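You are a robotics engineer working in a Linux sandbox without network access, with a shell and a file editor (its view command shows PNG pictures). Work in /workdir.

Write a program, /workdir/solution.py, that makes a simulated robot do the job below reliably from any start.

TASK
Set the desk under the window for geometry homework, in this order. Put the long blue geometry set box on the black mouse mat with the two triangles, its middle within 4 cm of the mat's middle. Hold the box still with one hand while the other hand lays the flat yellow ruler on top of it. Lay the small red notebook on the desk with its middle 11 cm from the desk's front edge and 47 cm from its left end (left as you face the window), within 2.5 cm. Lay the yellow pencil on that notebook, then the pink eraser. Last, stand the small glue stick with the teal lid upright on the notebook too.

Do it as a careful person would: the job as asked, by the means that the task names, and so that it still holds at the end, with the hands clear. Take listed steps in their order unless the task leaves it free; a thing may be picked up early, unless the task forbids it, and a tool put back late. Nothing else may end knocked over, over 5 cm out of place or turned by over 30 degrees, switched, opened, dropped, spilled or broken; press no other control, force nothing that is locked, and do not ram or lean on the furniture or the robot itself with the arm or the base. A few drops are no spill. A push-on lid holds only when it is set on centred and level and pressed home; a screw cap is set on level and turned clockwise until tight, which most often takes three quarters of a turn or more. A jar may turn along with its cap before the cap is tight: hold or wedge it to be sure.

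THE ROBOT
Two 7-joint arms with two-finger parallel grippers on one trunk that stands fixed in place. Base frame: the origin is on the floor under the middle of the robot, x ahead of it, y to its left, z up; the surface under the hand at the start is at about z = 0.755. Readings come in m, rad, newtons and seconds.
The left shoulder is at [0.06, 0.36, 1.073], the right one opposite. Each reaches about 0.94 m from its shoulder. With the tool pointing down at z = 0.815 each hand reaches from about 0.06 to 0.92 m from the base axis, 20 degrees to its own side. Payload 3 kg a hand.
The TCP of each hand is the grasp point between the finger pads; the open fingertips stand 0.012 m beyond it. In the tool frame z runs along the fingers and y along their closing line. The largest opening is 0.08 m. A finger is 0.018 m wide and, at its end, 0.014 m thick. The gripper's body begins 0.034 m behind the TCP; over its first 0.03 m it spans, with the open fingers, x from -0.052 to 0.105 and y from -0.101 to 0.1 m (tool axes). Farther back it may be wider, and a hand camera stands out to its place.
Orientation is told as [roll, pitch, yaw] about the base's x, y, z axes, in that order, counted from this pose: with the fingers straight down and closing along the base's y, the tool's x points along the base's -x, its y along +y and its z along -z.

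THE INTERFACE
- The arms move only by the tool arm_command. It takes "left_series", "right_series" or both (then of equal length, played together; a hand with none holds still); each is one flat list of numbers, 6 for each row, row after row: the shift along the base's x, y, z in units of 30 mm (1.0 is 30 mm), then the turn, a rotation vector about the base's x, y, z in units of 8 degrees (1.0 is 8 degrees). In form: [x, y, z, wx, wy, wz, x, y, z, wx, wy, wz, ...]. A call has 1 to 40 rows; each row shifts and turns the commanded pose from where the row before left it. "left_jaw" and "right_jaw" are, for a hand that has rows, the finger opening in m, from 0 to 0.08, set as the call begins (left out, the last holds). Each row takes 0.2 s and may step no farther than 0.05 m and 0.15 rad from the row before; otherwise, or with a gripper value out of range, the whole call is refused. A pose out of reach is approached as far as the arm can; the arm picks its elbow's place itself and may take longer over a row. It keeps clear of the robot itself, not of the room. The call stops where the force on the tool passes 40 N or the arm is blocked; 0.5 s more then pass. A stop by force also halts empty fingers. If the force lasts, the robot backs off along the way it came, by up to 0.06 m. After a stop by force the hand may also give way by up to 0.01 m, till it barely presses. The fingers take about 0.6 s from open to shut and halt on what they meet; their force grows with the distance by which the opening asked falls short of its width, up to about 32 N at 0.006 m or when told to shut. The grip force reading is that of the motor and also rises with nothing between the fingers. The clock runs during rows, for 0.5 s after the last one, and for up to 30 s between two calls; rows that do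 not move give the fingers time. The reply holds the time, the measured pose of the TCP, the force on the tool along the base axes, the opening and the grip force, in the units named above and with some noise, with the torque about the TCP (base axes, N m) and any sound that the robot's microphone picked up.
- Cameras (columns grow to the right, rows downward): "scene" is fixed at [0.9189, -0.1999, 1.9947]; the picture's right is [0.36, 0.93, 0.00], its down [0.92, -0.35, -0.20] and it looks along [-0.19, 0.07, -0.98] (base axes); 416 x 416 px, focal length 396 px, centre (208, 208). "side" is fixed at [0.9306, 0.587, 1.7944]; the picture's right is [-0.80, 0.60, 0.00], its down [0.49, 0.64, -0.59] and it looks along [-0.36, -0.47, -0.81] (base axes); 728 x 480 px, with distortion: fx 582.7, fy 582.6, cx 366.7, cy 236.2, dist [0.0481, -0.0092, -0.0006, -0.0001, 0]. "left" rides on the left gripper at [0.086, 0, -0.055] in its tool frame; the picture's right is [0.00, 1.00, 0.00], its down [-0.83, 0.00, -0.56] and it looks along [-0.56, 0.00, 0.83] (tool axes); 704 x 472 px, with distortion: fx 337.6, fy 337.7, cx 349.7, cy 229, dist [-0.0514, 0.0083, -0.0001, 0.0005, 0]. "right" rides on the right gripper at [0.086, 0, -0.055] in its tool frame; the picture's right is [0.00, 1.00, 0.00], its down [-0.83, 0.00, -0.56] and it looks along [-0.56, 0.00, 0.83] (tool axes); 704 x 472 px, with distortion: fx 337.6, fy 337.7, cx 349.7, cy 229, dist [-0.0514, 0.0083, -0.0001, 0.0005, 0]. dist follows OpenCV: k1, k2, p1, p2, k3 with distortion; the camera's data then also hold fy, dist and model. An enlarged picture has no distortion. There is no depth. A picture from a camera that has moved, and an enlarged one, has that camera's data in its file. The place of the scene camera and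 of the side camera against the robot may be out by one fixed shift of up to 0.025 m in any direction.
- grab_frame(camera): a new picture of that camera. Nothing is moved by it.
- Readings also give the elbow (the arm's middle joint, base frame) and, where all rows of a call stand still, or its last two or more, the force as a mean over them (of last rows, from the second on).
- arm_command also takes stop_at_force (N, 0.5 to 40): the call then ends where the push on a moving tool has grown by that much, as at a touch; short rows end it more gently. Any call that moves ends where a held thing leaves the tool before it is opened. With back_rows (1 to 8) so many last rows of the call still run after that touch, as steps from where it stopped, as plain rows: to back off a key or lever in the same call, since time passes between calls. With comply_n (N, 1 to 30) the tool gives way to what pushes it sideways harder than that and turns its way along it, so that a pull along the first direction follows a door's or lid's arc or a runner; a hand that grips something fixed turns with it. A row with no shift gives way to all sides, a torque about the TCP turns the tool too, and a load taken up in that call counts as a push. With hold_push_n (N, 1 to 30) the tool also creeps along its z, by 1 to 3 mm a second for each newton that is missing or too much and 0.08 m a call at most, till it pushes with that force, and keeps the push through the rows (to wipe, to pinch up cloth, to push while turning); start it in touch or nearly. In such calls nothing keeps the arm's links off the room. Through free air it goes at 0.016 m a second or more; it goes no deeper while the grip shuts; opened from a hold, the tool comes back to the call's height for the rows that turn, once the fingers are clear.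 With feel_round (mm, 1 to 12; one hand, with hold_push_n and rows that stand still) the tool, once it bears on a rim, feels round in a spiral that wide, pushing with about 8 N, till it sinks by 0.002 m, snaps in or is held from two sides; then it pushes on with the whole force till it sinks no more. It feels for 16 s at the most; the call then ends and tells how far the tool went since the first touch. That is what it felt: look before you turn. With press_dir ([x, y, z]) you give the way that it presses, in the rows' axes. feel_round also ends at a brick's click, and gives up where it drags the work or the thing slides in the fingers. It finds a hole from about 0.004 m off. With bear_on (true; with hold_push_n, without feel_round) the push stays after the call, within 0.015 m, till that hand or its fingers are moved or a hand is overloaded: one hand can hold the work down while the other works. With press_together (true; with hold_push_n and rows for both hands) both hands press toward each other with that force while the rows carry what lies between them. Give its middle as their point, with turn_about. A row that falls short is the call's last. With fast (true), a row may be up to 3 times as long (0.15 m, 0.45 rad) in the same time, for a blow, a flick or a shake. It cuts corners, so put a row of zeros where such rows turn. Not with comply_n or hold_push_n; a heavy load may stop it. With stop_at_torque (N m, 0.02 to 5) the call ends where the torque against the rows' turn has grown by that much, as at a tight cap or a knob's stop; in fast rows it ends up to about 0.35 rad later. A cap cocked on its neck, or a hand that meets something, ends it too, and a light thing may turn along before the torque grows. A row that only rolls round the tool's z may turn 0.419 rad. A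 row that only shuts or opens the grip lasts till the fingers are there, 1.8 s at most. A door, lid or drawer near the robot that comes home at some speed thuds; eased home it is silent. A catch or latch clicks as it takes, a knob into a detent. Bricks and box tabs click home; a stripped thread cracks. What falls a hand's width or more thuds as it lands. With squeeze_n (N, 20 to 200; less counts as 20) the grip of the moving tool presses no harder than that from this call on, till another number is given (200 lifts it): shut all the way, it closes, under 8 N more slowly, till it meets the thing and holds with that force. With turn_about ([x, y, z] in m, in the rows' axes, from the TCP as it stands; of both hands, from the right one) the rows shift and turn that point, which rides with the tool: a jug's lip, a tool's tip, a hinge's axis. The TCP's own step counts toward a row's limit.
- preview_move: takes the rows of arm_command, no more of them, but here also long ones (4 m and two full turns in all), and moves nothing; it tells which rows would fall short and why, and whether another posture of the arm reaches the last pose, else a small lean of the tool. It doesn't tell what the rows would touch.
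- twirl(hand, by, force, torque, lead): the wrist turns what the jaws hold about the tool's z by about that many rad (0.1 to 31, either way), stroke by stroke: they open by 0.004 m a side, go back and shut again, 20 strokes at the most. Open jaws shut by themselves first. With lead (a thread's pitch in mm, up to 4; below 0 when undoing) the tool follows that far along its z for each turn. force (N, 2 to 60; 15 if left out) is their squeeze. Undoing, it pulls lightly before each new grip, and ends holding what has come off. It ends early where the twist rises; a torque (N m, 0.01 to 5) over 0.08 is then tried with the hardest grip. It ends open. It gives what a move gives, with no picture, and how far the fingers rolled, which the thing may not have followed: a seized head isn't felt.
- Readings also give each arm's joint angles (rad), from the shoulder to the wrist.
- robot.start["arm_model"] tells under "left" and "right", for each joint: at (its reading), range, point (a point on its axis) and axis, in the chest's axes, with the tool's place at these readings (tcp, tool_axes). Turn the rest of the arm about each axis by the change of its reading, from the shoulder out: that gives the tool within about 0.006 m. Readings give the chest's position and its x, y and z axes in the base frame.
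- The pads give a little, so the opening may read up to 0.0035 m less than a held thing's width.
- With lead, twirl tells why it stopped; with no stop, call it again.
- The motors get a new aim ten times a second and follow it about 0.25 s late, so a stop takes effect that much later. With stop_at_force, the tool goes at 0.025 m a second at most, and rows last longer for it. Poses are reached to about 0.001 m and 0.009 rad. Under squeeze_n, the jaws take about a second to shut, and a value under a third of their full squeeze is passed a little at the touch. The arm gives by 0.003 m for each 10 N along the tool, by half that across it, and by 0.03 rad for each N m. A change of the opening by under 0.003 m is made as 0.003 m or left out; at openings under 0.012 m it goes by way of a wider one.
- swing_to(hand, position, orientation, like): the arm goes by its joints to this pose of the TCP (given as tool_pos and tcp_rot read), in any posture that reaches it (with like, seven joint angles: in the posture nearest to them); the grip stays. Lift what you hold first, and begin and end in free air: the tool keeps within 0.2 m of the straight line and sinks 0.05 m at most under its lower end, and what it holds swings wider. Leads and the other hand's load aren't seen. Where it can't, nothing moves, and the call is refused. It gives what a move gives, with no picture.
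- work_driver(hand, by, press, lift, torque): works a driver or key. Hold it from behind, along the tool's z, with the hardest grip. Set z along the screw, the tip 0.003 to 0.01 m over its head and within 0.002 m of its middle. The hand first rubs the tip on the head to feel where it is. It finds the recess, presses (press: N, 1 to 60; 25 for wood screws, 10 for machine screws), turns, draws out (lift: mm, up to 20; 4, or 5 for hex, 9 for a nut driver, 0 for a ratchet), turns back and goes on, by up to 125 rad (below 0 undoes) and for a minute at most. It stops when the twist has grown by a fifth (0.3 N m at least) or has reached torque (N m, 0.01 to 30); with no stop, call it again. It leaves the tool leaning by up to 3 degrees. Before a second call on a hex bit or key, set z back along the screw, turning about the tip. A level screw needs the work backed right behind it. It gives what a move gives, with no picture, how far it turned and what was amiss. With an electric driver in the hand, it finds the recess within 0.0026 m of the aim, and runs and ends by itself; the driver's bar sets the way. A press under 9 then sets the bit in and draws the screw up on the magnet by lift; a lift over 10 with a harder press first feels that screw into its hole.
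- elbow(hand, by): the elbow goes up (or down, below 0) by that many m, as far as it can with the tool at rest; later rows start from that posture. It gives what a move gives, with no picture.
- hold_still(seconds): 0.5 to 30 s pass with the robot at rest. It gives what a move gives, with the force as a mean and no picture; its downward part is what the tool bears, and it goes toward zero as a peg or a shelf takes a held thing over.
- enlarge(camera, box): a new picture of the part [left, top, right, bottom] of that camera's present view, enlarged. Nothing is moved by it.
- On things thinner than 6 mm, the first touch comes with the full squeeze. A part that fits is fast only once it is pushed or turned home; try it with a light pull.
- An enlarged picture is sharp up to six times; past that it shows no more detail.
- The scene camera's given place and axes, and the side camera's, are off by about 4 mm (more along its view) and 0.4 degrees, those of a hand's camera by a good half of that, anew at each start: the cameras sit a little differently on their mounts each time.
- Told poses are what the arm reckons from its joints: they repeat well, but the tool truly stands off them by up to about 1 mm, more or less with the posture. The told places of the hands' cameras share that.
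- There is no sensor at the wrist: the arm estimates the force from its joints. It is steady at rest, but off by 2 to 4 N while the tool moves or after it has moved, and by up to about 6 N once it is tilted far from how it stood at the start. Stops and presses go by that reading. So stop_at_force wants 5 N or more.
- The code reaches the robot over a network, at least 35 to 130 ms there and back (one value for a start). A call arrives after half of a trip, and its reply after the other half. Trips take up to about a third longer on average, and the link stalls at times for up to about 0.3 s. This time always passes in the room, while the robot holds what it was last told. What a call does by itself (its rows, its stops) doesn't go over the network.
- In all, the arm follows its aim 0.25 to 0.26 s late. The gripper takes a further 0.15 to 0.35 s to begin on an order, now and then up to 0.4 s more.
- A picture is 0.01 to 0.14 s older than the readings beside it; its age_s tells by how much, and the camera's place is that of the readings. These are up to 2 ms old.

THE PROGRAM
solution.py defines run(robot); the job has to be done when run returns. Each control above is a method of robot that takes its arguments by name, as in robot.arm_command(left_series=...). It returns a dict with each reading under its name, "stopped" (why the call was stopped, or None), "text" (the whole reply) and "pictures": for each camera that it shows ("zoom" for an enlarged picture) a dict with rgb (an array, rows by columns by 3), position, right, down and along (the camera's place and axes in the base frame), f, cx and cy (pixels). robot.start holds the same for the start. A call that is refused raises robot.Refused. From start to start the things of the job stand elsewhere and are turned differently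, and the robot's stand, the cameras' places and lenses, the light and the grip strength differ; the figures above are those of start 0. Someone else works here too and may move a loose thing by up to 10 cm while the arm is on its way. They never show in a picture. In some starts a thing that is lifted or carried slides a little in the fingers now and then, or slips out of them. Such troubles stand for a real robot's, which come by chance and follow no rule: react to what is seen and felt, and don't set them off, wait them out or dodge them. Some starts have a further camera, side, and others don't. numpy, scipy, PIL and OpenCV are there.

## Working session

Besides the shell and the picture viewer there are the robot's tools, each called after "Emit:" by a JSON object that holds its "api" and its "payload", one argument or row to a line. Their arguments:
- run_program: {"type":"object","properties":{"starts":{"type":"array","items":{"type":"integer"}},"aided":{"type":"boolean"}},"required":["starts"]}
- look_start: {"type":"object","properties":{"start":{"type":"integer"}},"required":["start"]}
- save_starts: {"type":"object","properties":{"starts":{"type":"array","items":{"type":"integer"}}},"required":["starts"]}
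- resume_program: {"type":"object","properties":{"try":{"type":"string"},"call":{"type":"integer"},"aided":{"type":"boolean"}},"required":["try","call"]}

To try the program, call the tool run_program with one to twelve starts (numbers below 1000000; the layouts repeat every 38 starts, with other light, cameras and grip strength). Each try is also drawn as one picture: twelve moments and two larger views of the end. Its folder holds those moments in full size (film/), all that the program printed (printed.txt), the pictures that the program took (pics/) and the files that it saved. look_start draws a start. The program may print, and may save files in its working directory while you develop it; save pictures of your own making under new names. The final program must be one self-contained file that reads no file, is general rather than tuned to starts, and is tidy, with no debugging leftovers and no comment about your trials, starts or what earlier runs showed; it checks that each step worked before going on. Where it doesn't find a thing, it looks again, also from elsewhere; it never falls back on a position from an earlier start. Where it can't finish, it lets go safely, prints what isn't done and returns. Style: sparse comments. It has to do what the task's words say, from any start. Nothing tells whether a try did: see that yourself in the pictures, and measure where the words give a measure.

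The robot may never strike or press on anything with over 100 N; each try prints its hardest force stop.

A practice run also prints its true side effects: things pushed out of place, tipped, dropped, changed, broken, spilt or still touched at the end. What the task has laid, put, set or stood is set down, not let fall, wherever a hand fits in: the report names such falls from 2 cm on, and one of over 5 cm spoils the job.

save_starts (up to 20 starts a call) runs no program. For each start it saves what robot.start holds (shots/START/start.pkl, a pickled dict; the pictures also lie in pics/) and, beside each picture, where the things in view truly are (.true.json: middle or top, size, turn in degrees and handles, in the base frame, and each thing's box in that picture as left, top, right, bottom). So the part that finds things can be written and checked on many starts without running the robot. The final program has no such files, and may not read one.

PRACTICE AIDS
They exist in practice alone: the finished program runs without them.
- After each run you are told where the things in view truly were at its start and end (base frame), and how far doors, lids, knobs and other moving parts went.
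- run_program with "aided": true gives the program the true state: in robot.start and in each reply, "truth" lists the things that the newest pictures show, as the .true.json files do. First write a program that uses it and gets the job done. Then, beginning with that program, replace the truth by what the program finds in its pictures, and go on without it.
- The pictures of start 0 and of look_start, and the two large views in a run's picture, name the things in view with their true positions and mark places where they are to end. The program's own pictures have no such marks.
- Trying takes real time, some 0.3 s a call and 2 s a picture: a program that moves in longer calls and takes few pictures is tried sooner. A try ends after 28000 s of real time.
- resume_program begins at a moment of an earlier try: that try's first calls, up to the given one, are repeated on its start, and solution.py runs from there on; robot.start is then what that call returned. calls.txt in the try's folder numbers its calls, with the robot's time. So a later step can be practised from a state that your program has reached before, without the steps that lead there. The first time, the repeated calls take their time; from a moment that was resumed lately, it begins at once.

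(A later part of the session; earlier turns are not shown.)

```bash
cd /workdir/dev; ls -la; cat a_motion.py
```

```text
total 20052
drwxr-xr-x 2 agent agent    4096 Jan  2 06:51 .
drwxr-xr-x 7 agent agent    4096 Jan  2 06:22 ..
-rw-r--r-- 1 agent agent    6579 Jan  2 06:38 a_motion.py
-rw-r--r-- 1 agent agent    8600 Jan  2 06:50 b_vision.py
-rw-r--r-- 1 agent agent  404629 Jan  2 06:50 bad_box.png
-rw-r--r-- 1 agent agent  716694 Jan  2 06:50 bad_eraser.png
-rw-r--r-- 1 agent agent  457042 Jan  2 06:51 bad_glue.png
-rw-r--r-- 1 agent agent  742499 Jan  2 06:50 bad_mat.png
-rw-r--r-- 1 agent agent  619012 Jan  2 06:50 bad_notebook.png
-rw-r--r-- 1 agent agent  500128 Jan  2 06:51 bad_pencil.png
-rw-r--r-- 1 agent agent  432202 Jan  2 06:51 bad_ruler.png
-rw-r--r-- 1 agent agent     696 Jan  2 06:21 cam.py
-rw-r--r-- 1 agent agent    2034 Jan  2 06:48 col.py
-rw-r--r-- 1 agent agent    1036 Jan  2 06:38 dat.py
-rw-r--r-- 1 agent agent    1525 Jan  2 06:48 ds.py
-rw-r--r-- 1 agent agent    2389 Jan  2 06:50 ev.py
-rw-r--r-- 1 agent agent    1426 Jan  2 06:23 kin.py
-rw-r--r-- 1 agent agent    2660 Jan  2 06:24 lib0.py
-rw-r--r-- 1 agent agent 2222066 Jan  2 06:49 m.png
-rw-r--r-- 1 agent agent     569 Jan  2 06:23 mont.py
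-rw-r--r-- 1 agent agent  795651 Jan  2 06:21 o.png
-rw-r--r-- 1 agent agent 1782074 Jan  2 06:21 p.png
-rw-r--r-- 1 agent agent 3562448 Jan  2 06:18 sc0.png
-rw-r--r-- 1 agent agent 3549379 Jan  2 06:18 sc1.png
-rw-r--r-- 1 agent agent 3493537 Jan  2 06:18 sc2.png
-rw-r--r-- 1 agent agent 1146416 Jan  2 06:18 sc3.png
-rw-r--r-- 1 agent agent    8901 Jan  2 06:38 t1.py
-rw-r--r-- 1 agent agent     761 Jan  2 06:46 t2.py
-rw-r--r-- 1 agent agent     387 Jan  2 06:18 tr.py
"""Sets the desk for geometry homework with two arms and their hand cameras.

A pose is [x, y, z, roll, pitch, yaw], in metres and degrees, in the base frame.
"""
from dataclasses import dataclass, replace
from itertools import product

import cv2
import numpy as np
from scipy.spatial.transform import Rotation

DESK_Z = 0.755
TIP = 0.0125
YAW_RANGE = {"left": (-200, 70), "right": (-70, 200)}
SIZES = {
    "box": (0.22, 0.05, 0.085),
    "mat": (0.25, 0.2, 0.003),
    "ruler": (0.16, 0.034, 0.003),
    "notebook": (0.139, 0.097, 0.013),
    "pencil": (0.172, 0.008, 0.007),
    "eraser": (0.06, 0.026, 0.018),
    "glue": (0.026, 0.026, 0.062),
    "pile": (0.25, 0.25, 0.048),
    "case": (0.1, 0.085, 0.05),
}


class Stuck(Exception):
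    """A step can't be finished."""


def heading(yaw):
    return np.array([np.cos(np.radians(yaw)), np.sin(np.radians(yaw))])


def wrap(angle, period=360):
    return (angle + period / 2) % period - period / 2


def pose_at(xy, z, yaw=0, pitch=0, roll=0):
    return np.array([xy[0], xy[1], z, roll, pitch, yaw], float)


def moved(pose, x=0, y=0, z=0):
    return pose + [x, y, z, 0, 0, 0]


def at_height(pose, z):
    return moved(pose, z=z - pose[2])


def tool_axes(pose):
    return Rotation.from_euler("xyz", pose[3:], degrees=True).as_matrix() * [-1, 1, -1]


@dataclass
class Thing:
    """A cuboid with its middle at xy, its foot at z and its length along yaw."""
    name: str
    xy: np.ndarray
    yaw: float
    z: float
    size: tuple

    @property
    def top(self):
        return self.z + self.size[2]

    def point(self, along=0, across=0):
        return self.xy + along * heading(self.yaw) + across * heading(self.yaw + 90)

    def local(self, xy):
        return (xy - self.xy) @ np.array([heading(self.yaw), heading(self.yaw + 90)]).T

    def corners(self):
        return np.array([[*self.point(a * self.size[0] / 2, b * self.size[1] / 2), z]
                         for z in (self.z, self.top) for a, b in ((1, 1), (-1, 1), (-1, -1), (1, -1))])

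    def distance(self, points):
        """Signed distance of points from the surface."""
        local = np.c_[self.local(points[:, :2]), points[:, 2] - (self.z + self.top) / 2]
        out = np.abs(local) - np.array(self.size) / 2
        return np.linalg.norm(np.maximum(out, 0), axis=1) + np.minimum(out.max(axis=1), 0)


def grid(*spans, step=0.008):
    axes = [np.linspace(a, b, int(np.ceil(abs(b - a) / step)) + 1) for a, b in spans]
    return np.stack(np.meshgrid(*axes), -1).reshape(-1, len(spans))


HAND_BODY = np.vstack([grid((-0.04, 0.04), (-0.102, 0.102), (-0.034, -0.034)),
                       grid((-0.052, 0.105), (-0.035, 0.035), (-0.034, -0.034))])


def clearance(pose, opening, things):
    """The least gap between the hand and these things."""
    finger = np.vstack([grid((-0.009, 0.009), (0, 0.014), (-0.012, 0.012), step=0.005),
                        grid((-0.011, 0.011), (0.005, 0.035), (-0.03, -0.03))]) + [0, opening / 2, 0]
    points = np.vstack([HAND_BODY, finger, finger * [1, -1, 1]]) @ tool_axes(pose).T + pose[:3]
    return min([thing.distance(points).min() for thing in things], default=1.0)


class Arms:
    """Moves the hands through poses and keeps track of the commanded ones."""

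    def __init__(self, robot):
        self.robot = robot
        self.reply = robot.start
        self.aim = {hand: np.zeros(6) for hand in YAW_RANGE}
        self.aim = {hand: self.pose(hand) for hand in YAW_RANGE}

    def pose(self, hand):
        angles = np.degrees(self.reply[hand + "_tcp_rot"])
        aim = self.aim[hand][3:]
        return np.r_[self.reply[hand + "_tool_pos"], aim + wrap(angles - aim)]

    def width(self, hand):
        return self.reply[hand + "_width"]

    def force(self, hand):
        return np.array(self.reply[hand + "_wrist_force"])

    def rows(self, hand, way, step, turn):
        poses = [self.aim[hand]]
        for goal in way:
            change = goal - poses[-1]
            count = np.ceil(max(np.linalg.norm(change[:3]) / step, np.abs(change[3:]).sum() / turn, 1))
            poses.extend(np.linspace(poses[-1], goal, int(count) + 1)[1:])
        poses = np.array(poses)
        turns = Rotation.from_euler("xyz", poses[:, 3:], degrees=True)
        return np.c_[np.diff(poses[:, :3], axis=0) / 0.03, (turns[1:] * turns[:-1].inv()).as_rotvec(degrees=True) / 8]

    def reaches(self, hand, *way):
        rows = self.rows(hand, way, 0.3, 45)
        text = self.robot.preview_move(**{hand + "_series": rows.ravel().tolist()})["text"]
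        return "fall short" not in text

    def move_both(self, ways, step=0.04, turn=8, rest=0, **options):
        """True if the hands got to the ends of their ways."""
        rows = {hand: self.rows(hand, way, step, turn) for hand, way in ways.items()}
        count = max(map(len, rows.values())) + rest
        for first in range(0, count, 40):
            series = {hand + "_series": np.pad(r, ((0, count - len(r)), (0, 0)))[first:first + 40].ravel().tolist()
                      for hand, r in rows.items()}
            self.reply = self.robot.arm_command(**series, **options)
            if self.reply["stopped"]:
                break
        arrived = not self.reply["stopped"]
        for hand, way in ways.items():
            self.aim[hand] = way[-1].copy()
            error = self.pose(hand) - way[-1]
            off = np.linalg.norm(error[:3]) > 0.006 or np.abs(error[3:]).max() > 3
            if self.reply["stopped"] or off:
                self.aim[hand] += error * (np.abs(error) > [0.0015, 0.0015, 0, 0.7, 0.7, 0.7])
                arrived = False
                print('   ~',hand,np.round(error,3),str(self.reply["stopped"])[:70], [l for l in self.reply['text'].split('\n') if not l.startswith(('left_','right_','chest','clock','left joints','right joints','stopped in'))]) #DBG
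        return arrived

    def move(self, hand, *way, jaw=None, **options):
        if jaw is not None:
            options[hand + "_jaw"] = float(np.clip(jaw, 0, 0.08))
        return self.move_both({hand: way}, **options)

    def shift(self, hand, x=0, y=0, z=0, **options):
        return self.move(hand, moved(self.aim[hand], x, y, z), **options)

    def jaws(self, hand, opening, **options):
        self.shift(hand, jaw=opening, rest=5, **options)
        return self.width(hand)

    def touch_down(self, hand, lowest, force=6):
        """Sinks till something bears; True if that was before the lowest height."""
        return not self.move(hand, at_height(self.aim[hand], lowest), step=0.003, stop_at_force=force)
```

```bash
cd /workdir/dev; cat t1.py; cat b_vision.py
```

```text
import pickle,builtins
LOG=open('log.txt','w')
np.set_printoptions(suppress=True)
def print(*a): builtins.print(*a,file=LOG,flush=True)
NAMES={'box':'geometry set box','mat':'mouse mat','ruler':'ruler','notebook':'notebook','pencil':'pencil','eraser':'big pink eraser','glue':'glue stick','case':'earphone case','pile':'workbook'}
class Job:
    def __init__(s,robot):
        s.r=robot; s.a=Arms(robot); s.T={}; s.data=[]; s.note(robot.start['truth'])
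        s.d=np.array([t for t in robot.start['truth'] if t['name']=='window desk'][0]['top'][:2])
    def note(s,truth):
        for n,m in NAMES.items():
            c=[t for t in truth if t['name']==m]
            if c:
                t=max(c,key=lambda t:t['centre'][2])
                new=Thing(n,np.array(t['centre'][:2]),t['yaw']+(90 if n=='notebook' else 0),DESK_Z if n=='pile' else t['foot_top_z'][0],SIZES[n])
                if n in s.T and (np.linalg.norm(new.xy-s.T[n].xy)>.004 or t['tilt']>3): print('   moved',n,s.T[n].xy,'->',t['centre'],t['yaw'],t['tilt'],'t',s.a.reply['clock'])
                s.T[n]=new
    def see(s,c,tag):
        r=s.r.grab_frame(camera=c); s.note(r['truth']); p=dict(r['pictures'][c]); p['png']=cv2.imencode('.png',p.pop('rgb'))[1]
        s.data.append(dict(tag=tag,cam=c,pic=p,truth=r['truth'],w=s.a.width(c) if c in YAW_RANGE else 0,poses={h:s.a.pose(h) for h in YAW_RANGE}))
    def say(s,h,tag):
        l=s.a.reply; print(tag,h,np.round(s.a.pose(h),4).tolist(),'F',l[h+'_wrist_force'],'w',l[h+'_width'],'t',l['clock'])
    def travel(s,h,p,z=.93,**k):
        a=s.a.aim[h]; z=max(z,p[2])
        return s.a.move(h,at_height(a,max(a[2],z)),at_height(p,z),p,**k)
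    def park(s,h):
        s.travel(h,pose_at((.36,.48 if h=='left' else -.48),1.05))
    def plan(s,h,n,z,op,want,offs):
        t=s.T[n]; best=None
        for yaw in t.yaw+180*np.arange(-3,4) if n!='glue' else np.arange(-180,60,15):
            if not YAW_RANGE[h][0]<=yaw<=YAW_RANGE[h][1]: continue
            for k,o in enumerate(offs):
                p=pose_at(t.xy-o*heading(yaw),z,yaw)
                c=clearance(p,op,[x for x in s.T.values() if x.name not in(n,'mat')])
                cost=-min(c,.012)*100+abs(yaw-want)/400+k*.05
                if best is None or cost<best[0]: best=(cost,p,o,c)
        return best[1:]
    def pick(s,h,n,z,op,want,offs=(0,),touch=False):
        for i in range(4):
            t=s.T[n]; p,o,c=s.plan(h,n,z,op,want,offs)
            look=pose_at(t.xy-(.035 if n=='box' else .015)*heading(p[5]),t.top+.13,p[5])
            s.travel(h,look,jaw=.08); s.see(h,'look_'+n)
            if np.linalg.norm(s.T[n].xy-t.xy)>.01: continue
            p,o,c=s.plan(h,n,z,op,want,offs)
            s.a.move(h,at_height(p,max(t.top+.04,.0)),jaw=op); s.see(h,'near_'+n)
            if np.linalg.norm(s.T[n].xy-t.xy)>.005: continue
            if touch:
                s.a.move(h,moved(p,z=.006),step=.01); s.a.touch_down(h,p[2]-.005); s.a.shift(h,z=.0005)
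            else: s.a.move(h,p,step=.01)
            w=s.a.jaws(h,0); s.say(h,f'grip {n} clear {c:.3f} off {o}')
            if abs(w-t.size[1])<.005: return o
            s.a.jaws(h,op); s.a.shift(h,z=.05)
        raise Stuck(n)
    def put(s,h,n,p,z,op,mid=None):
        ok=s.travel(h,moved(p,z=.02),z,step=.03); s.say(h,f'over {ok}'); s.see(h,'held_'+n)
        if not ok: print(s.a.reply['text'].split('\n')[-1])
        s.a.move(h,moved(p,z=.005),step=.01); s.a.touch_down(h,p[2]-.004); s.say(h,f'down {p[2]:.4f}')
        s.a.shift(h,z=.0005)
        s.a.jaws(h,op); s.a.shift(h,z=.05,step=.02)
    def do(s):
        a=s.a; d=s.d
        a.move_both({'left':[pose_at((.33,.3),1.12,0,15)],'right':[pose_at((.33,-.3),1.12,0,15)]}); s.see('left','s0'); s.see('right','s0')
        a.move_both({'left':[pose_at(d+(-.16,.42),1.1,0,15)],'right':[pose_at(d+(-.16,-.36),1.1,0,15)]}); s.see('left','s1'); s.see('right','s1')
        a.move('left',pose_at(d+(-.2,.05),1.1,0,15)); s.see('left','s2')
        m=s.T['mat']
        for ax,back,tilt in [(90,0,12),(90,.01,15),(100,.015,15),(110,.02,15),(120,.02,15)]:
            c=m.xy-(back,0); hp=pose_at(c+.093*heading(ax),.83,ax-180,-tilt)
            if a.reaches('left',moved(hp,z=.08,x=.01),moved(hp,x=.01)) and a.reaches('right',pose_at(c+(.01,0),.88,ax)): break
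        print('axis',ax,back,tilt)
        s.park('left')
        s.pick('right','box',.82,.08,90)
        s.put('right','box',pose_at(c,.823,ax),.86,.08)
        s.travel('right',pose_at(c+(-.14,0),1.06,0,12)); s.see('right','after_box')
        o=s.pick('right','ruler',DESK_Z+TIP,.046,90,(.025,.035,.015,.045,.005),True)
        b=s.T['box']; ax=ax+wrap(b.yaw-ax,180)
        s.travel('right',pose_at(b.xy+(-.12,-.15),.9,ax),.85,step=.03)
        hp=pose_at(b.xy+.093*heading(ax),b.top-.012,ax-180,-tilt); up=-tool_axes(hp)[:,2]
        s.travel('left',moved(hp,*(up*.12))); s.see('left','hold_look')
        a.move('left',moved(hp,*(up*.04)),hp,step=.015); a.jaws('left',0); s.say('left','hold')
        s.see('left','hold')
        s.put('right','ruler',pose_at(b.xy-(.012+o)*heading(ax),b.top+TIP,ax),.89,.05)
        s.see('right','after_ruler0'); 
        s.travel('right',pose_at(c+(-.14,-.2),1.05,60))
        a.jaws('left',.08); a.move('left',moved(hp,*(up*.08)),step=.015)
        n=s.T['notebook']
        s.travel('left',pose_at(n.xy+(0,-.04),1.0,0,10)); s.see('left','look_notebook'); s.travel('right',pose_at(c+(-.14,-.04),1.06,0,12),jaw=.08); s.see('right','after_ruler2')
        n=s.T['notebook']
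        s.travel('left',pose_at(n.xy+(0,.03),n.top+.04),jaw=.03); s.see('left','near_notebook')
        for i in range(3):
            if np.linalg.norm(n.xy-s.T['notebook'].xy)<.005: break
            n=s.T['notebook']; s.travel('left',pose_at(n.xy+(0,.03),n.top+.04),.86); s.see('left','near_notebook')
        a.touch_down('left',n.top); a.shift('left',z=-.0015); a.shift('left',x=d[0]-.185-n.xy[0],y=d[1]+.318-n.xy[1],step=.01); a.shift('left',z=.03)
        a.move('left',pose_at(n.xy+(0,-.1),1.0,0,10),jaw=.08); s.see('left','over_notebook'); s.park('left')
        n=s.T['notebook']
        def ramp(edge,dep,w,roll):
            R=tool_axes(pose_at((0,0),0,roll=roll)); p=edge+R[:,2]*(dep-.012)+R[:,1]*w/2
            return np.r_[p,roll,0,0]
        arc=lambda piv,ang: piv+.139*np.array([0,-np.cos(np.radians(ang)),np.sin(np.radians(ang))])
        piv=np.array([n.xy[0],n.xy[1]+.0695,n.z]); p=moved(ramp(arc(piv,0),.02,.065,45),z=-.004)
        s.travel('right',moved(p,y=-.04,z=.04),jaw=.065); s.see('right','scoop')
        a.move('right',moved(p,y=-.04),step=.015); a.move('right',p,step=.005,stop_at_force=8)
        way=[ramp(arc(piv,g),.02+.012*g/45,.065,45) for g in np.arange(0,46,3)]
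        a.move('right',*way,step=.01); s.see('right','tilted')
        a.move('right',ramp(arc(piv,45),.032,.013,45),step=.008,jaw=0,rest=4); s.say('right','grip nb')
        a.shift('right',z=.02,step=.01); s.see('right','held_notebook')
        g=d+(-.2,.12); p=ramp(arc(np.array([g[0],g[1]+.0695-.005,DESK_Z]),45),.025,.013,45)
        a.move('right',at_height(p,a.aim['right'][2]),moved(p,z=.012),step=.02); a.touch_down('right',p[2]-.02); s.say('right','edge down')
        p=a.aim['right']; L=(p[2]-DESK_Z-.0046)/.7071; piv=np.array([p[0],p[1]+L*.7071-.0046,DESK_Z]); dep=.139-L+.012; print('depth',dep)
        a.move('right',ramp(arc(piv,38),dep,.06,45),jaw=.06,step=.004,rest=2); s.see('right','open_notebook')
        for g,roll in((30,45),(22,45),(16,42),(11,38)):
            a.move('right',ramp(arc(piv,g),.02,.08,roll),jaw=.08,step=.005); s.see('right','lower_notebook')
        a.shift('right',y=-.025,step=.004); a.shift('right',z=.06,y=-.01,step=.02)
        s.travel('right',pose_at(d+(-.2,.1),.95,0,10)); s.see('right','after_notebook')
        n=s.T['notebook']; print('notebook error',n.xy-(d+(-.2,.12)))
        ny=wrap(n.yaw-90,180)+90; n=replace(n,yaw=ny)
        o=s.pick('right','pencil',DESK_Z+TIP,.03,90,(0,.015,-.015,.03,-.03),True)
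        s.put('right','pencil',pose_at(n.point(-o,.027),n.top+TIP,ny),.87,.02)
        s.travel('right',pose_at(d+(-.2,.1),.95,0,10)); s.see('right','after_pencil')
        o=s.pick('right','eraser',DESK_Z+TIP+.003,.05,90)
        s.put('right','eraser',pose_at(n.point(-.03,-.012),n.top+TIP+.003,ny),.88,.036)
        s.travel('right',pose_at(d+(-.2,.1),.95,0,10)); s.see('right','after_eraser'); s.park('right')
        s.pick('left','glue',.791,.06,-90)
        s.put('left','glue',pose_at(n.point(.035,-.012),.791+.013,-90),.83,.04)
        s.travel('left',pose_at(d+(-.22,.1),1.0,0,10),jaw=.08); s.see('left','after_glue')
        n=s.T['notebook']; print('END',{k:np.round(n.local(s.T[k].xy),3).tolist()+[s.T[k].z] for k in('pencil','eraser','glue')},s.T['box'].local(s.T['ruler'].xy),s.T['ruler'].z)
def run(robot):
    j=Job(robot)
    try: j.do()
    except Stuck as e: print('STUCK',e)
    finally: pickle.dump(j.data,open('data.pkl','wb'))


def ramp(values, zero, one):
    return np.clip((values - zero) / (one - zero), 0, 1)


class View:
    """An undistorted hand camera picture with soft maps of the colours that matter."""

    def __init__(self, picture, opening):
        self.origin = np.array(picture["position"])
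        self.axes = np.array([picture["right"], picture["down"], picture["along"]])
        self.focal = picture["f"]
        self.centre = np.array([picture["cx"], picture["cy"]])
        lens = np.array([[self.focal, 0, self.centre[0]], [0, self.focal, self.centre[1]], [0, 0, 1]])
        told = lens.copy()
        told[1, 1] = picture.get("fy", self.focal)
        rgb = cv2.undistort(picture["rgb"], told, np.array(picture.get("dist", [0.0] * 5), float), None, lens)
        self.rgb = cv2.GaussianBlur(rgb.astype(np.float32) / 255, (0, 0), 0.8)
        self.free = self.free_of_fingers(opening)
        self.maps = self.colour_maps()

    def free_of_fingers(self, opening):
        free = np.ones(self.rgb.shape[:2], np.uint8)
        camera_axes = np.array([[0, 1, 0], [-0.826, 0, -0.563], [-0.563, 0, 0.826]])
        outline = np.array([(x, y, z) for x in (-0.03, 0.012) for y, z in
                            ((-0.002, 0.015), (0.017, 0.015), (-0.002, -0.014), (0.02, -0.05), (0.05, -0.03))])
        for side in (1, -1):
            points = ((outline + [0, opening / 2, 0]) * [1, side, 1] - [0.086, 0, -0.055]) @ camera_axes.T
            pixels = points[:, :2] / points[:, 2:] * self.focal + self.centre
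            cv2.fillConvexPoly(free, cv2.convexHull(pixels.astype(np.int32)), 0)
        return cv2.erode(free, np.ones((7, 7)), borderValue=0).astype(np.float32)

    def colour_maps(self):
        hue, sat, value = cv2.split(cv2.cvtColor(self.rgb, cv2.COLOR_RGB2HSV))
        red, green, blue = cv2.split(self.rgb)

        def tint(middle, half, least):
            return ramp(np.abs(wrap(hue - middle)), half + 4, half - 4) * ramp(sat, least - 0.1, least + 0.1)

        wood = (np.abs(hue - 18) < 10) & (sat > 0.5) & (value > 0.1)
        wood_hue, wood_value = (np.median(hue[wood]), np.median(value[wood])) if wood.sum() > 2000 else (18, 0.35)
        redness = (red - green) - (green - blue) * (60 / wood_hue - 1)
        lit = ramp(value, 0.06, 0.14)
        return {
            "blue": tint(208, 14, 0.6) * ramp(value, 0.12, 0.24),
            "yellow": tint(47, 15, 0.38) * lit,
            "teal": tint(181, 14, 0.5) * lit,
            "green": tint(135, 35, 0.35) * lit,
            "red": ramp(redness / wood_value, 0.15, 0.55) * ramp(sat, 0.2, 0.3),
            "pink": ramp(sat, 0.55, 0.25) * ramp(red - green, 0.0, 0.04) * ramp(value / wood_value, 0.4, 1.0),
            "black": ramp(red - blue, 0.09, 0.03) * ramp(value, 0.6, 0.35),
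            "white": ramp(sat, 0.4, 0.2) * ramp(value / wood_value, 0.7, 1.1),
            "wood": tint(14, 16, 0.35) * lit,
        }

    def project(self, points):
        seen = (points - self.origin) @ self.axes.T
        return seen[..., :2] / np.maximum(seen[..., 2:], 1e-3) * self.focal + self.centre

    def sample(self, image, pixels):
        flat = np.clip(pixels, -9, 9999).reshape(-1, pixels.shape[-2], 2).astype(np.float32)
        return cv2.remap(image, flat, None, cv2.INTER_LINEAR).reshape(pixels.shape[:-1] + image.shape[2:])

    def from_above(self, colour, xs, ys, z):
        """A colour map on a level grid, and where that grid is in sight."""
        pixels = self.project(np.stack(np.broadcast_arrays(xs[:, None], ys, z), -1))
        return self.sample(self.maps[colour], pixels), self.sample(self.free, pixels)

    def share(self, colour, thing, shrink=0.9):
        """How much of a thing's top has this colour."""
        a, b = np.array(thing.size[:2]) / 2 * shrink
        spots = grid((-a, a), (-b, b), step=min(b / 2, 0.003))
        xy = thing.point(spots[:, :1], spots[:, 1:])
        pixels = self.project(np.c_[xy, np.full(len(xy), thing.top)])
        free = self.sample(self.free, pixels)
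        return (self.sample(self.maps[colour], pixels) * free).sum() / max(free.sum(), 1)

    def outline(self, thing):
        """Points along a thing's silhouette, with their outward directions in the picture and their sides."""
        corners = thing.corners()
        pixels = self.project(corners)
        hull = cv2.convexHull(pixels.astype(np.float32), returnPoints=False).ravel()
        points, normals, sides = [], [], []
        for i, j in zip(hull, np.roll(hull, -1)):
            along = pixels[j] - pixels[i]
            length = np.linalg.norm(along)
            normal = np.array([along[1], -along[0]]) / max(length, 1e-6)
            normal *= np.sign(normal @ (pixels[i] - pixels.mean(axis=0)))
            count = int(1.5 * np.sqrt(min(length, 900))) + 1
            points.extend(np.linspace(corners[i], corners[j], count + 2)[1:-1])
            normals += [normal] * count
            sides += [i] * count
        return np.array(points), np.array(normals), np.array(sides)

    def contrast(self, colour, pixels, normals, reach):
        offsets = np.array([0.35, 0.7, 1])[:, None, None] * reach * normals
        inner, outer = pixels[..., None, :, :] - offsets, pixels[..., None, :, :] + offsets
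        free = (self.sample(self.free, inner) * self.sample(self.free, outer)).min(axis=-2)
        step = self.sample(self.maps[colour], inner) - self.sample(self.maps[colour], outer)
        return step.mean(axis=-2) * free, free

    def fit(self, thing, colour, step):
        """The thing shifted and turned onto its outline in the picture, and how well that fits (0 to 1)."""
        trials = grid(*[(-2, 2)] * 3, step=1)
        scale = self.focal / np.linalg.norm(np.r_[thing.xy, thing.top] - self.origin)
        while step > 0.0003:
            points, normals, sides = self.outline(thing)
            reach = np.clip(1.5 * step * scale, 2.5, max(0.8 * thing.size[1] * scale, 2.5))
            turns = trials[:, 2:] * min(step / (0.4 * thing.size[0]), 0.2)
            flat = (points[:, :2] - thing.xy) @ [1, 1j] * np.exp(1j * turns)
            xy = np.stack([flat.real, flat.imag], -1) + thing.xy + trials[:, None, :2] * step
            pixels = self.project(np.dstack([xy, np.broadcast_to(points[:, 2], flat.shape)]))
            contrast, free = self.contrast(colour, pixels, normals, reach)
            best = np.argmax((contrast + 0.3 * (1 - free)).mean(axis=1) - 1e-4 * np.abs(trials).sum(axis=1))
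            thing = replace(thing, xy=thing.xy + trials[best, :2] * step, yaw=thing.yaw + np.degrees(turns[best, 0]))
            step *= 0.6
        points, normals, sides = self.outline(thing)
        contrast, free = self.contrast(colour, self.project(points), normals, np.clip(0.003 * scale, 3, 6))
        if free.mean() < 0.6:
            return thing, 0.0
        per_side = [contrast[sides == s].sum() / free[sides == s].sum() for s in set(sides) if free[sides == s].sum() > 5]
        return thing, 0.7 * contrast.sum() / free.sum() + 0.3 * min(per_side, default=0)

    def candidates(self, thing, colour, area, count=4):
        """Places within area (x0, x1, y0, y1) where a band of the colour runs round a top of the thing's size."""
        cell = float(np.clip(thing.size[1] / 12, 0.002, 0.005))
        border = thing.size[0] / 2 + 0.02
        xs, ys = (np.arange(low - border, high + border, cell) for low, high in (area[:2], area[2:]))
        shown, free = self.from_above(colour, xs, ys, thing.top)
        shown = (shown - 0.5) * free
        radius = int((np.hypot(*thing.size[:2]) / 2 + 4 * cell) / cell)
        spots = np.dstack(np.mgrid[-radius:radius + 1, -radius:radius + 1]) * cell
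        yaws = np.arange(0, 180, np.clip(np.degrees(5 * cell / thing.size[0]), 3, 30))
        scores = []
        for yaw in yaws:
            out = (np.abs(replace(thing, xy=np.zeros(2), yaw=yaw).local(spots)) - np.array(thing.size[:2]) / 2).max(axis=-1)
            inner, outer = (out < 0) & (out > -3 * cell), (out > 0) & (out < 3 * cell)
            scores.append(cv2.filter2D(shown, -1, inner / inner.sum() - outer / outer.sum(), borderType=cv2.BORDER_CONSTANT))
        score = np.max(scores, axis=0) * np.outer((xs > area[0]) & (xs < area[1]), (ys > area[2]) & (ys < area[3]))
        found = []
        while len(found) < count and score.max() > 0.15:
            i, j = np.unravel_index(score.argmax(), score.shape)
            found.append(replace(thing, xy=np.array([xs[i], ys[j]]), yaw=yaws[np.argmax([s[i, j] for s in scores])]))
            score[np.hypot(xs[:, None] - xs[i], ys - ys[j]) < 0.02 + thing.size[0] / 8] = 0
        return found
```

```bash
cd /workdir/dev; cat ev.py ds.py dat.py cam.py kin.py; ls /workdir /workdir/runs
```

```text
import sys,time
exec(open('a_motion.py').read()+open('b_vision.py').read())
import ds
from itertools import chain
COL=dict(box='blue',mat='black',ruler='yellow',pencil='yellow',eraser='pink',notebook='red',glue='teal')
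def draw(v,fits):
    im=(v.rgb*255*(.6+.4*v.free[...,None])).astype(np.uint8).copy()
    for t,c in fits: cv2.polylines(im,[cv2.convexHull(v.project(t.corners()).clip(-3000,3000).astype(np.int32))],True,c,1)
    return im
if __name__=='__main__':
    name=sys.argv[1]; R=[]; bad=[]; t0=time.time()
    for d in chain(ds.shots(),ds.runs(tags='s1|s2|look|after|over')):
        T=d['T']
        if 'desk' not in T or name not in T or T[name].tilt or not T[name].seen: continue
        t=Thing(name,T[name].xy,T[name].yaw,T[name].z,SIZES[name])
        if name=='glue': t=replace(t,z=t.z+.051,size=(.021,.021,.011))
        v=View(d['pic'],d['w']); vis=v.sample(v.free,v.project(v.outline(t)[0])).mean()
        if vis<.8: continue
        k=T['desk']; area=(k[0]-.33,k[0]+.12,k[1]-.6,k[1]+(.6 if name=='notebook' else .27))
        F=[v.fit(c,COL[name],min(t.size[1]/4,.012)+.001) for c in v.candidates(t,COL[name],area)]
        F.sort(key=lambda f:-f[1])
        if not F: F=[(replace(t,xy=t.xy+1),0)]
        f,q=F[0]; e=t.local(f.xy); ey=wrap(f.yaw-t.yaw,180)
        fq=max([x[1] for x in F if np.linalg.norm(x[0].xy-t.xy)>.03],default=0)
        R.append((e[0]*1e3,e[1]*1e3,ey,q,fq,d['tag'].startswith('look_'+name)))
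        if abs(e[0])>.012 or abs(e[1])>.007 or (abs(ey)>5 and name!='glue') or q<.45 or fq>.4:
            m=np.dstack([v.maps[COL[name]]*255]*3).astype(np.uint8)
            bad.append((np.vstack([draw(v,[(x[0],(255,0,255)) for x in F[1:] if x[1]>.4]+[(f,(0,255,0))]),m]),f"{d['run']} {d['tag']} q{q:.2f} f{fq:.2f} e{np.linalg.norm(e)*1e3:.0f}"))
    R=np.array(R); np.set_printoptions(suppress=True,precision=2)
    print(name,len(R),'bad',len(bad),'sec',(time.time()-t0)/len(R))
    print('abs err 50/90/max',np.percentile(np.abs(R[:,:3]),[50,90,100],axis=0).T.tolist().__repr__()[:0],np.percentile(np.abs(R[:,:3]),[50,90,100],axis=0).T.ravel(),'q',np.percentile(R[:,3],[0,10,50]),'false',np.percentile(R[:,4],[50,90,100]))
    if R[:,5].any(): print('  look max',np.abs(R[R[:,5]>0,:3]).max(0),'q min',R[R[:,5]>0,3].min())
    if bad: bad=bad[::max(1,len(bad)//5)][:5]; ds.sheet([b[0] for b in bad],[b[1] for b in bad],5,.45,f'bad_{name}.png')
import glob,pickle,json,re,numpy as np,cv2
from dat import load,sheet
from a_motion import Thing,SIZES,DESK_Z
NAMES={'box':'geometry set box','mat':'mouse mat','ruler':'ruler','notebook':'notebook','pencil':'pencil','eraser':'big pink eraser','glue':'glue stick','case':'earphone case','pile':'workbook'}
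def things(truth):
    T={}
    for n,m in NAMES.items():
        c=[t for t in truth if t['name']==m]
        if c:
            t=max(c,key=lambda t:t['centre'][2])
            T[n]=Thing(n,np.array(t['centre'][:2]),t['yaw']+(90 if n=='notebook' else 0),DESK_Z if n=='pile' else t['foot_top_z'][0],SIZES[n]); T[n].tilt=t['tilt']; T[n].seen='box' in t
    for t in truth:
        if t['name']=='window desk': T['desk']=np.array(t['top'][:2])
    return T
def shots(rng=range(40)):
    for s in rng:
        st=pickle.load(open(f'/workdir/shots/{s}/start.pkl','rb'))
        for c in('left','right'):
            tr=json.load(open(f'/workdir/shots/{s}/pics/000_{c}.true.json'))['things']
            yield dict(tag='start',run=f'shot{s}',i=0,cam=c,pic=st['pictures'][c],T=things(tr),w=.08)
def runs(pat='*',tags=None):
    for f in sorted(glob.glob(f'/workdir/runs/{pat}/data.pkl')):
        for i,d in enumerate(pickle.load(open(f,'rb'))):
            if d['cam'] not in('left','right') or not d.get('truth') or (tags and not re.match(tags,d['tag'])): continue
            d['pic']['rgb']=cv2.imdecode(d['pic'].pop('png'),1)
            d['T']=things(d['truth']); d['run']=f.split('/')[-2]; d['i']=i
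            yield d
import pickle,cv2,numpy as np,glob,sys
def load(run):
    D=pickle.load(open(glob.glob(f'/workdir/runs/{run}*/data.pkl')[0] if '/' not in run else run,'rb'))
    for d in D: d['pic']['rgb']=cv2.imdecode(d['pic'].pop('png'),1)
    return D
def sheet(ims,tags,cols,scale,out='/workdir/dev/m.png'):
    h=max(i.shape[0] for i in ims); w=max(i.shape[1] for i in ims); P=[]
    for t,i in zip(tags,ims):
        c=np.zeros((h,w,3),np.uint8); c[:i.shape[0],:i.shape[1]]=i
        c=cv2.resize(c,None,fx=scale,fy=scale,interpolation=cv2.INTER_AREA)
        cv2.putText(c,str(t),(4,14),0,.45,(0,255,255),1); P.append(c)
    while len(P)%cols: P.append(P[0]*0)
    cv2.imwrite(out,np.vstack([np.hstack(P[i:i+cols]) for i in range(0,len(P),cols)])[...,::-1])
if __name__=='__main__':
    D=load(sys.argv[1]); tags=sys.argv[4:]
    S=[(i,d) for i,d in enumerate(D) if not tags or any(d['tag'].startswith(t) or t==str(i) for t in tags)]
    sheet([d['pic']['rgb'] for i,d in S],[f"{i} {d['tag']}" for i,d in S],int(sys.argv[2]),float(sys.argv[3]))
import numpy as np, cv2
def proj(p,P):
    P=np.asarray(P,float)-p['position']
    z=P@p['along']; x=P@p['right']/z; y=P@p['down']/z
    if 'dist' in p:
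        k1,k2,p1,p2,k3=p['dist']; r=x*x+y*y; g=1+k1*r+k2*r*r+k3*r**3
        x,y=x*g+2*p1*x*y+p2*(r+2*x*x), y*g+p1*(r+2*y*y)+2*p2*x*y
    return np.stack([p['f']*x+p['cx'],p.get('fy',p['f'])*y+p['cy']],-1)
def ortho(p,x0,x1,y0,y1,z,res=0.001):
    X,Y=np.meshgrid(np.arange(x1,x0,-res),np.arange(y1,y0,-res),indexing='ij')
    P=np.stack([X,Y,X*0+z],-1); uv=proj(p,P).astype(np.float32)
    d=(P-p['position']); bad=(d@p['along'])<0.55*np.linalg.norm(d,axis=-1); uv[bad]=-10
    return cv2.remap(p['rgb'],uv[...,0],uv[...,1],cv2.INTER_LINEAR)
import numpy as np
from scipy.spatial.transform import Rotation as Rot
from scipy.optimize import least_squares
class Arm:
    def __init__(s,m,chest=(0,0,1.073)):
        s.at=np.array(m['at']); s.rng=np.array(m['range']); s.pt=np.array(m['point'])+chest
        s.ax=np.array(m['axis']); s.ax/=np.linalg.norm(s.ax,axis=1)[:,None]
        s.tcp=np.array(m['tcp'])+chest; s.R=np.array(m['tool_axes']).T
    def fk(s,q):
        R=np.eye(3); t=np.zeros(3); P=[];A=[]
        for i in range(7):
            P.append(R@s.pt[i]+t); A.append(R@s.ax[i])
            a=s.ax[i]; d=q[i]-s.at[i]; K=np.array([[0,-a[2],a[1]],[a[2],0,-a[0]],[-a[1],a[0],0]])
            Q=np.eye(3)+np.sin(d)*K+(1-np.cos(d))*K@K
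            t=t+R@(s.pt[i]-Q@s.pt[i]); R=R@Q
        return R@s.tcp+t,R@s.R,np.array(P),np.array(A)
    def ik(s,p,R,q,it=60,margin=.03):
        q=np.array(q,float); lo,hi=s.rng[:,0]+margin,s.rng[:,1]-margin
        for _ in range(it):
            x,Q,P,A=s.fk(q); e=np.r_[p-x,.3*Rot.from_matrix(R@Q.T).as_rotvec()]
            if np.linalg.norm(e)<2e-4: break
            J=np.vstack([np.cross(A,x-P).T,.3*A.T])
            for _ in range(3):
                dq=J.T@np.linalg.solve(J@J.T+4e-4*np.eye(6),e)
                bad=((q<=lo)&(dq<0))|((q>=hi)&(dq>0))
                if not bad.any(): break
                J[:,bad]=0
            q=np.clip(q+dq*min(1,.25/np.abs(dq).max()),lo,hi)
        return q,np.linalg.norm(e)
/workdir:
dev
pics
runs
shots
solution.py
start0

/workdir/runs:
003_start0
004_start3
005_start3
006_start10
007_start0
007_start1
007_start2
007_start20
007_start4
007_start5
008_start0
008_start4
```

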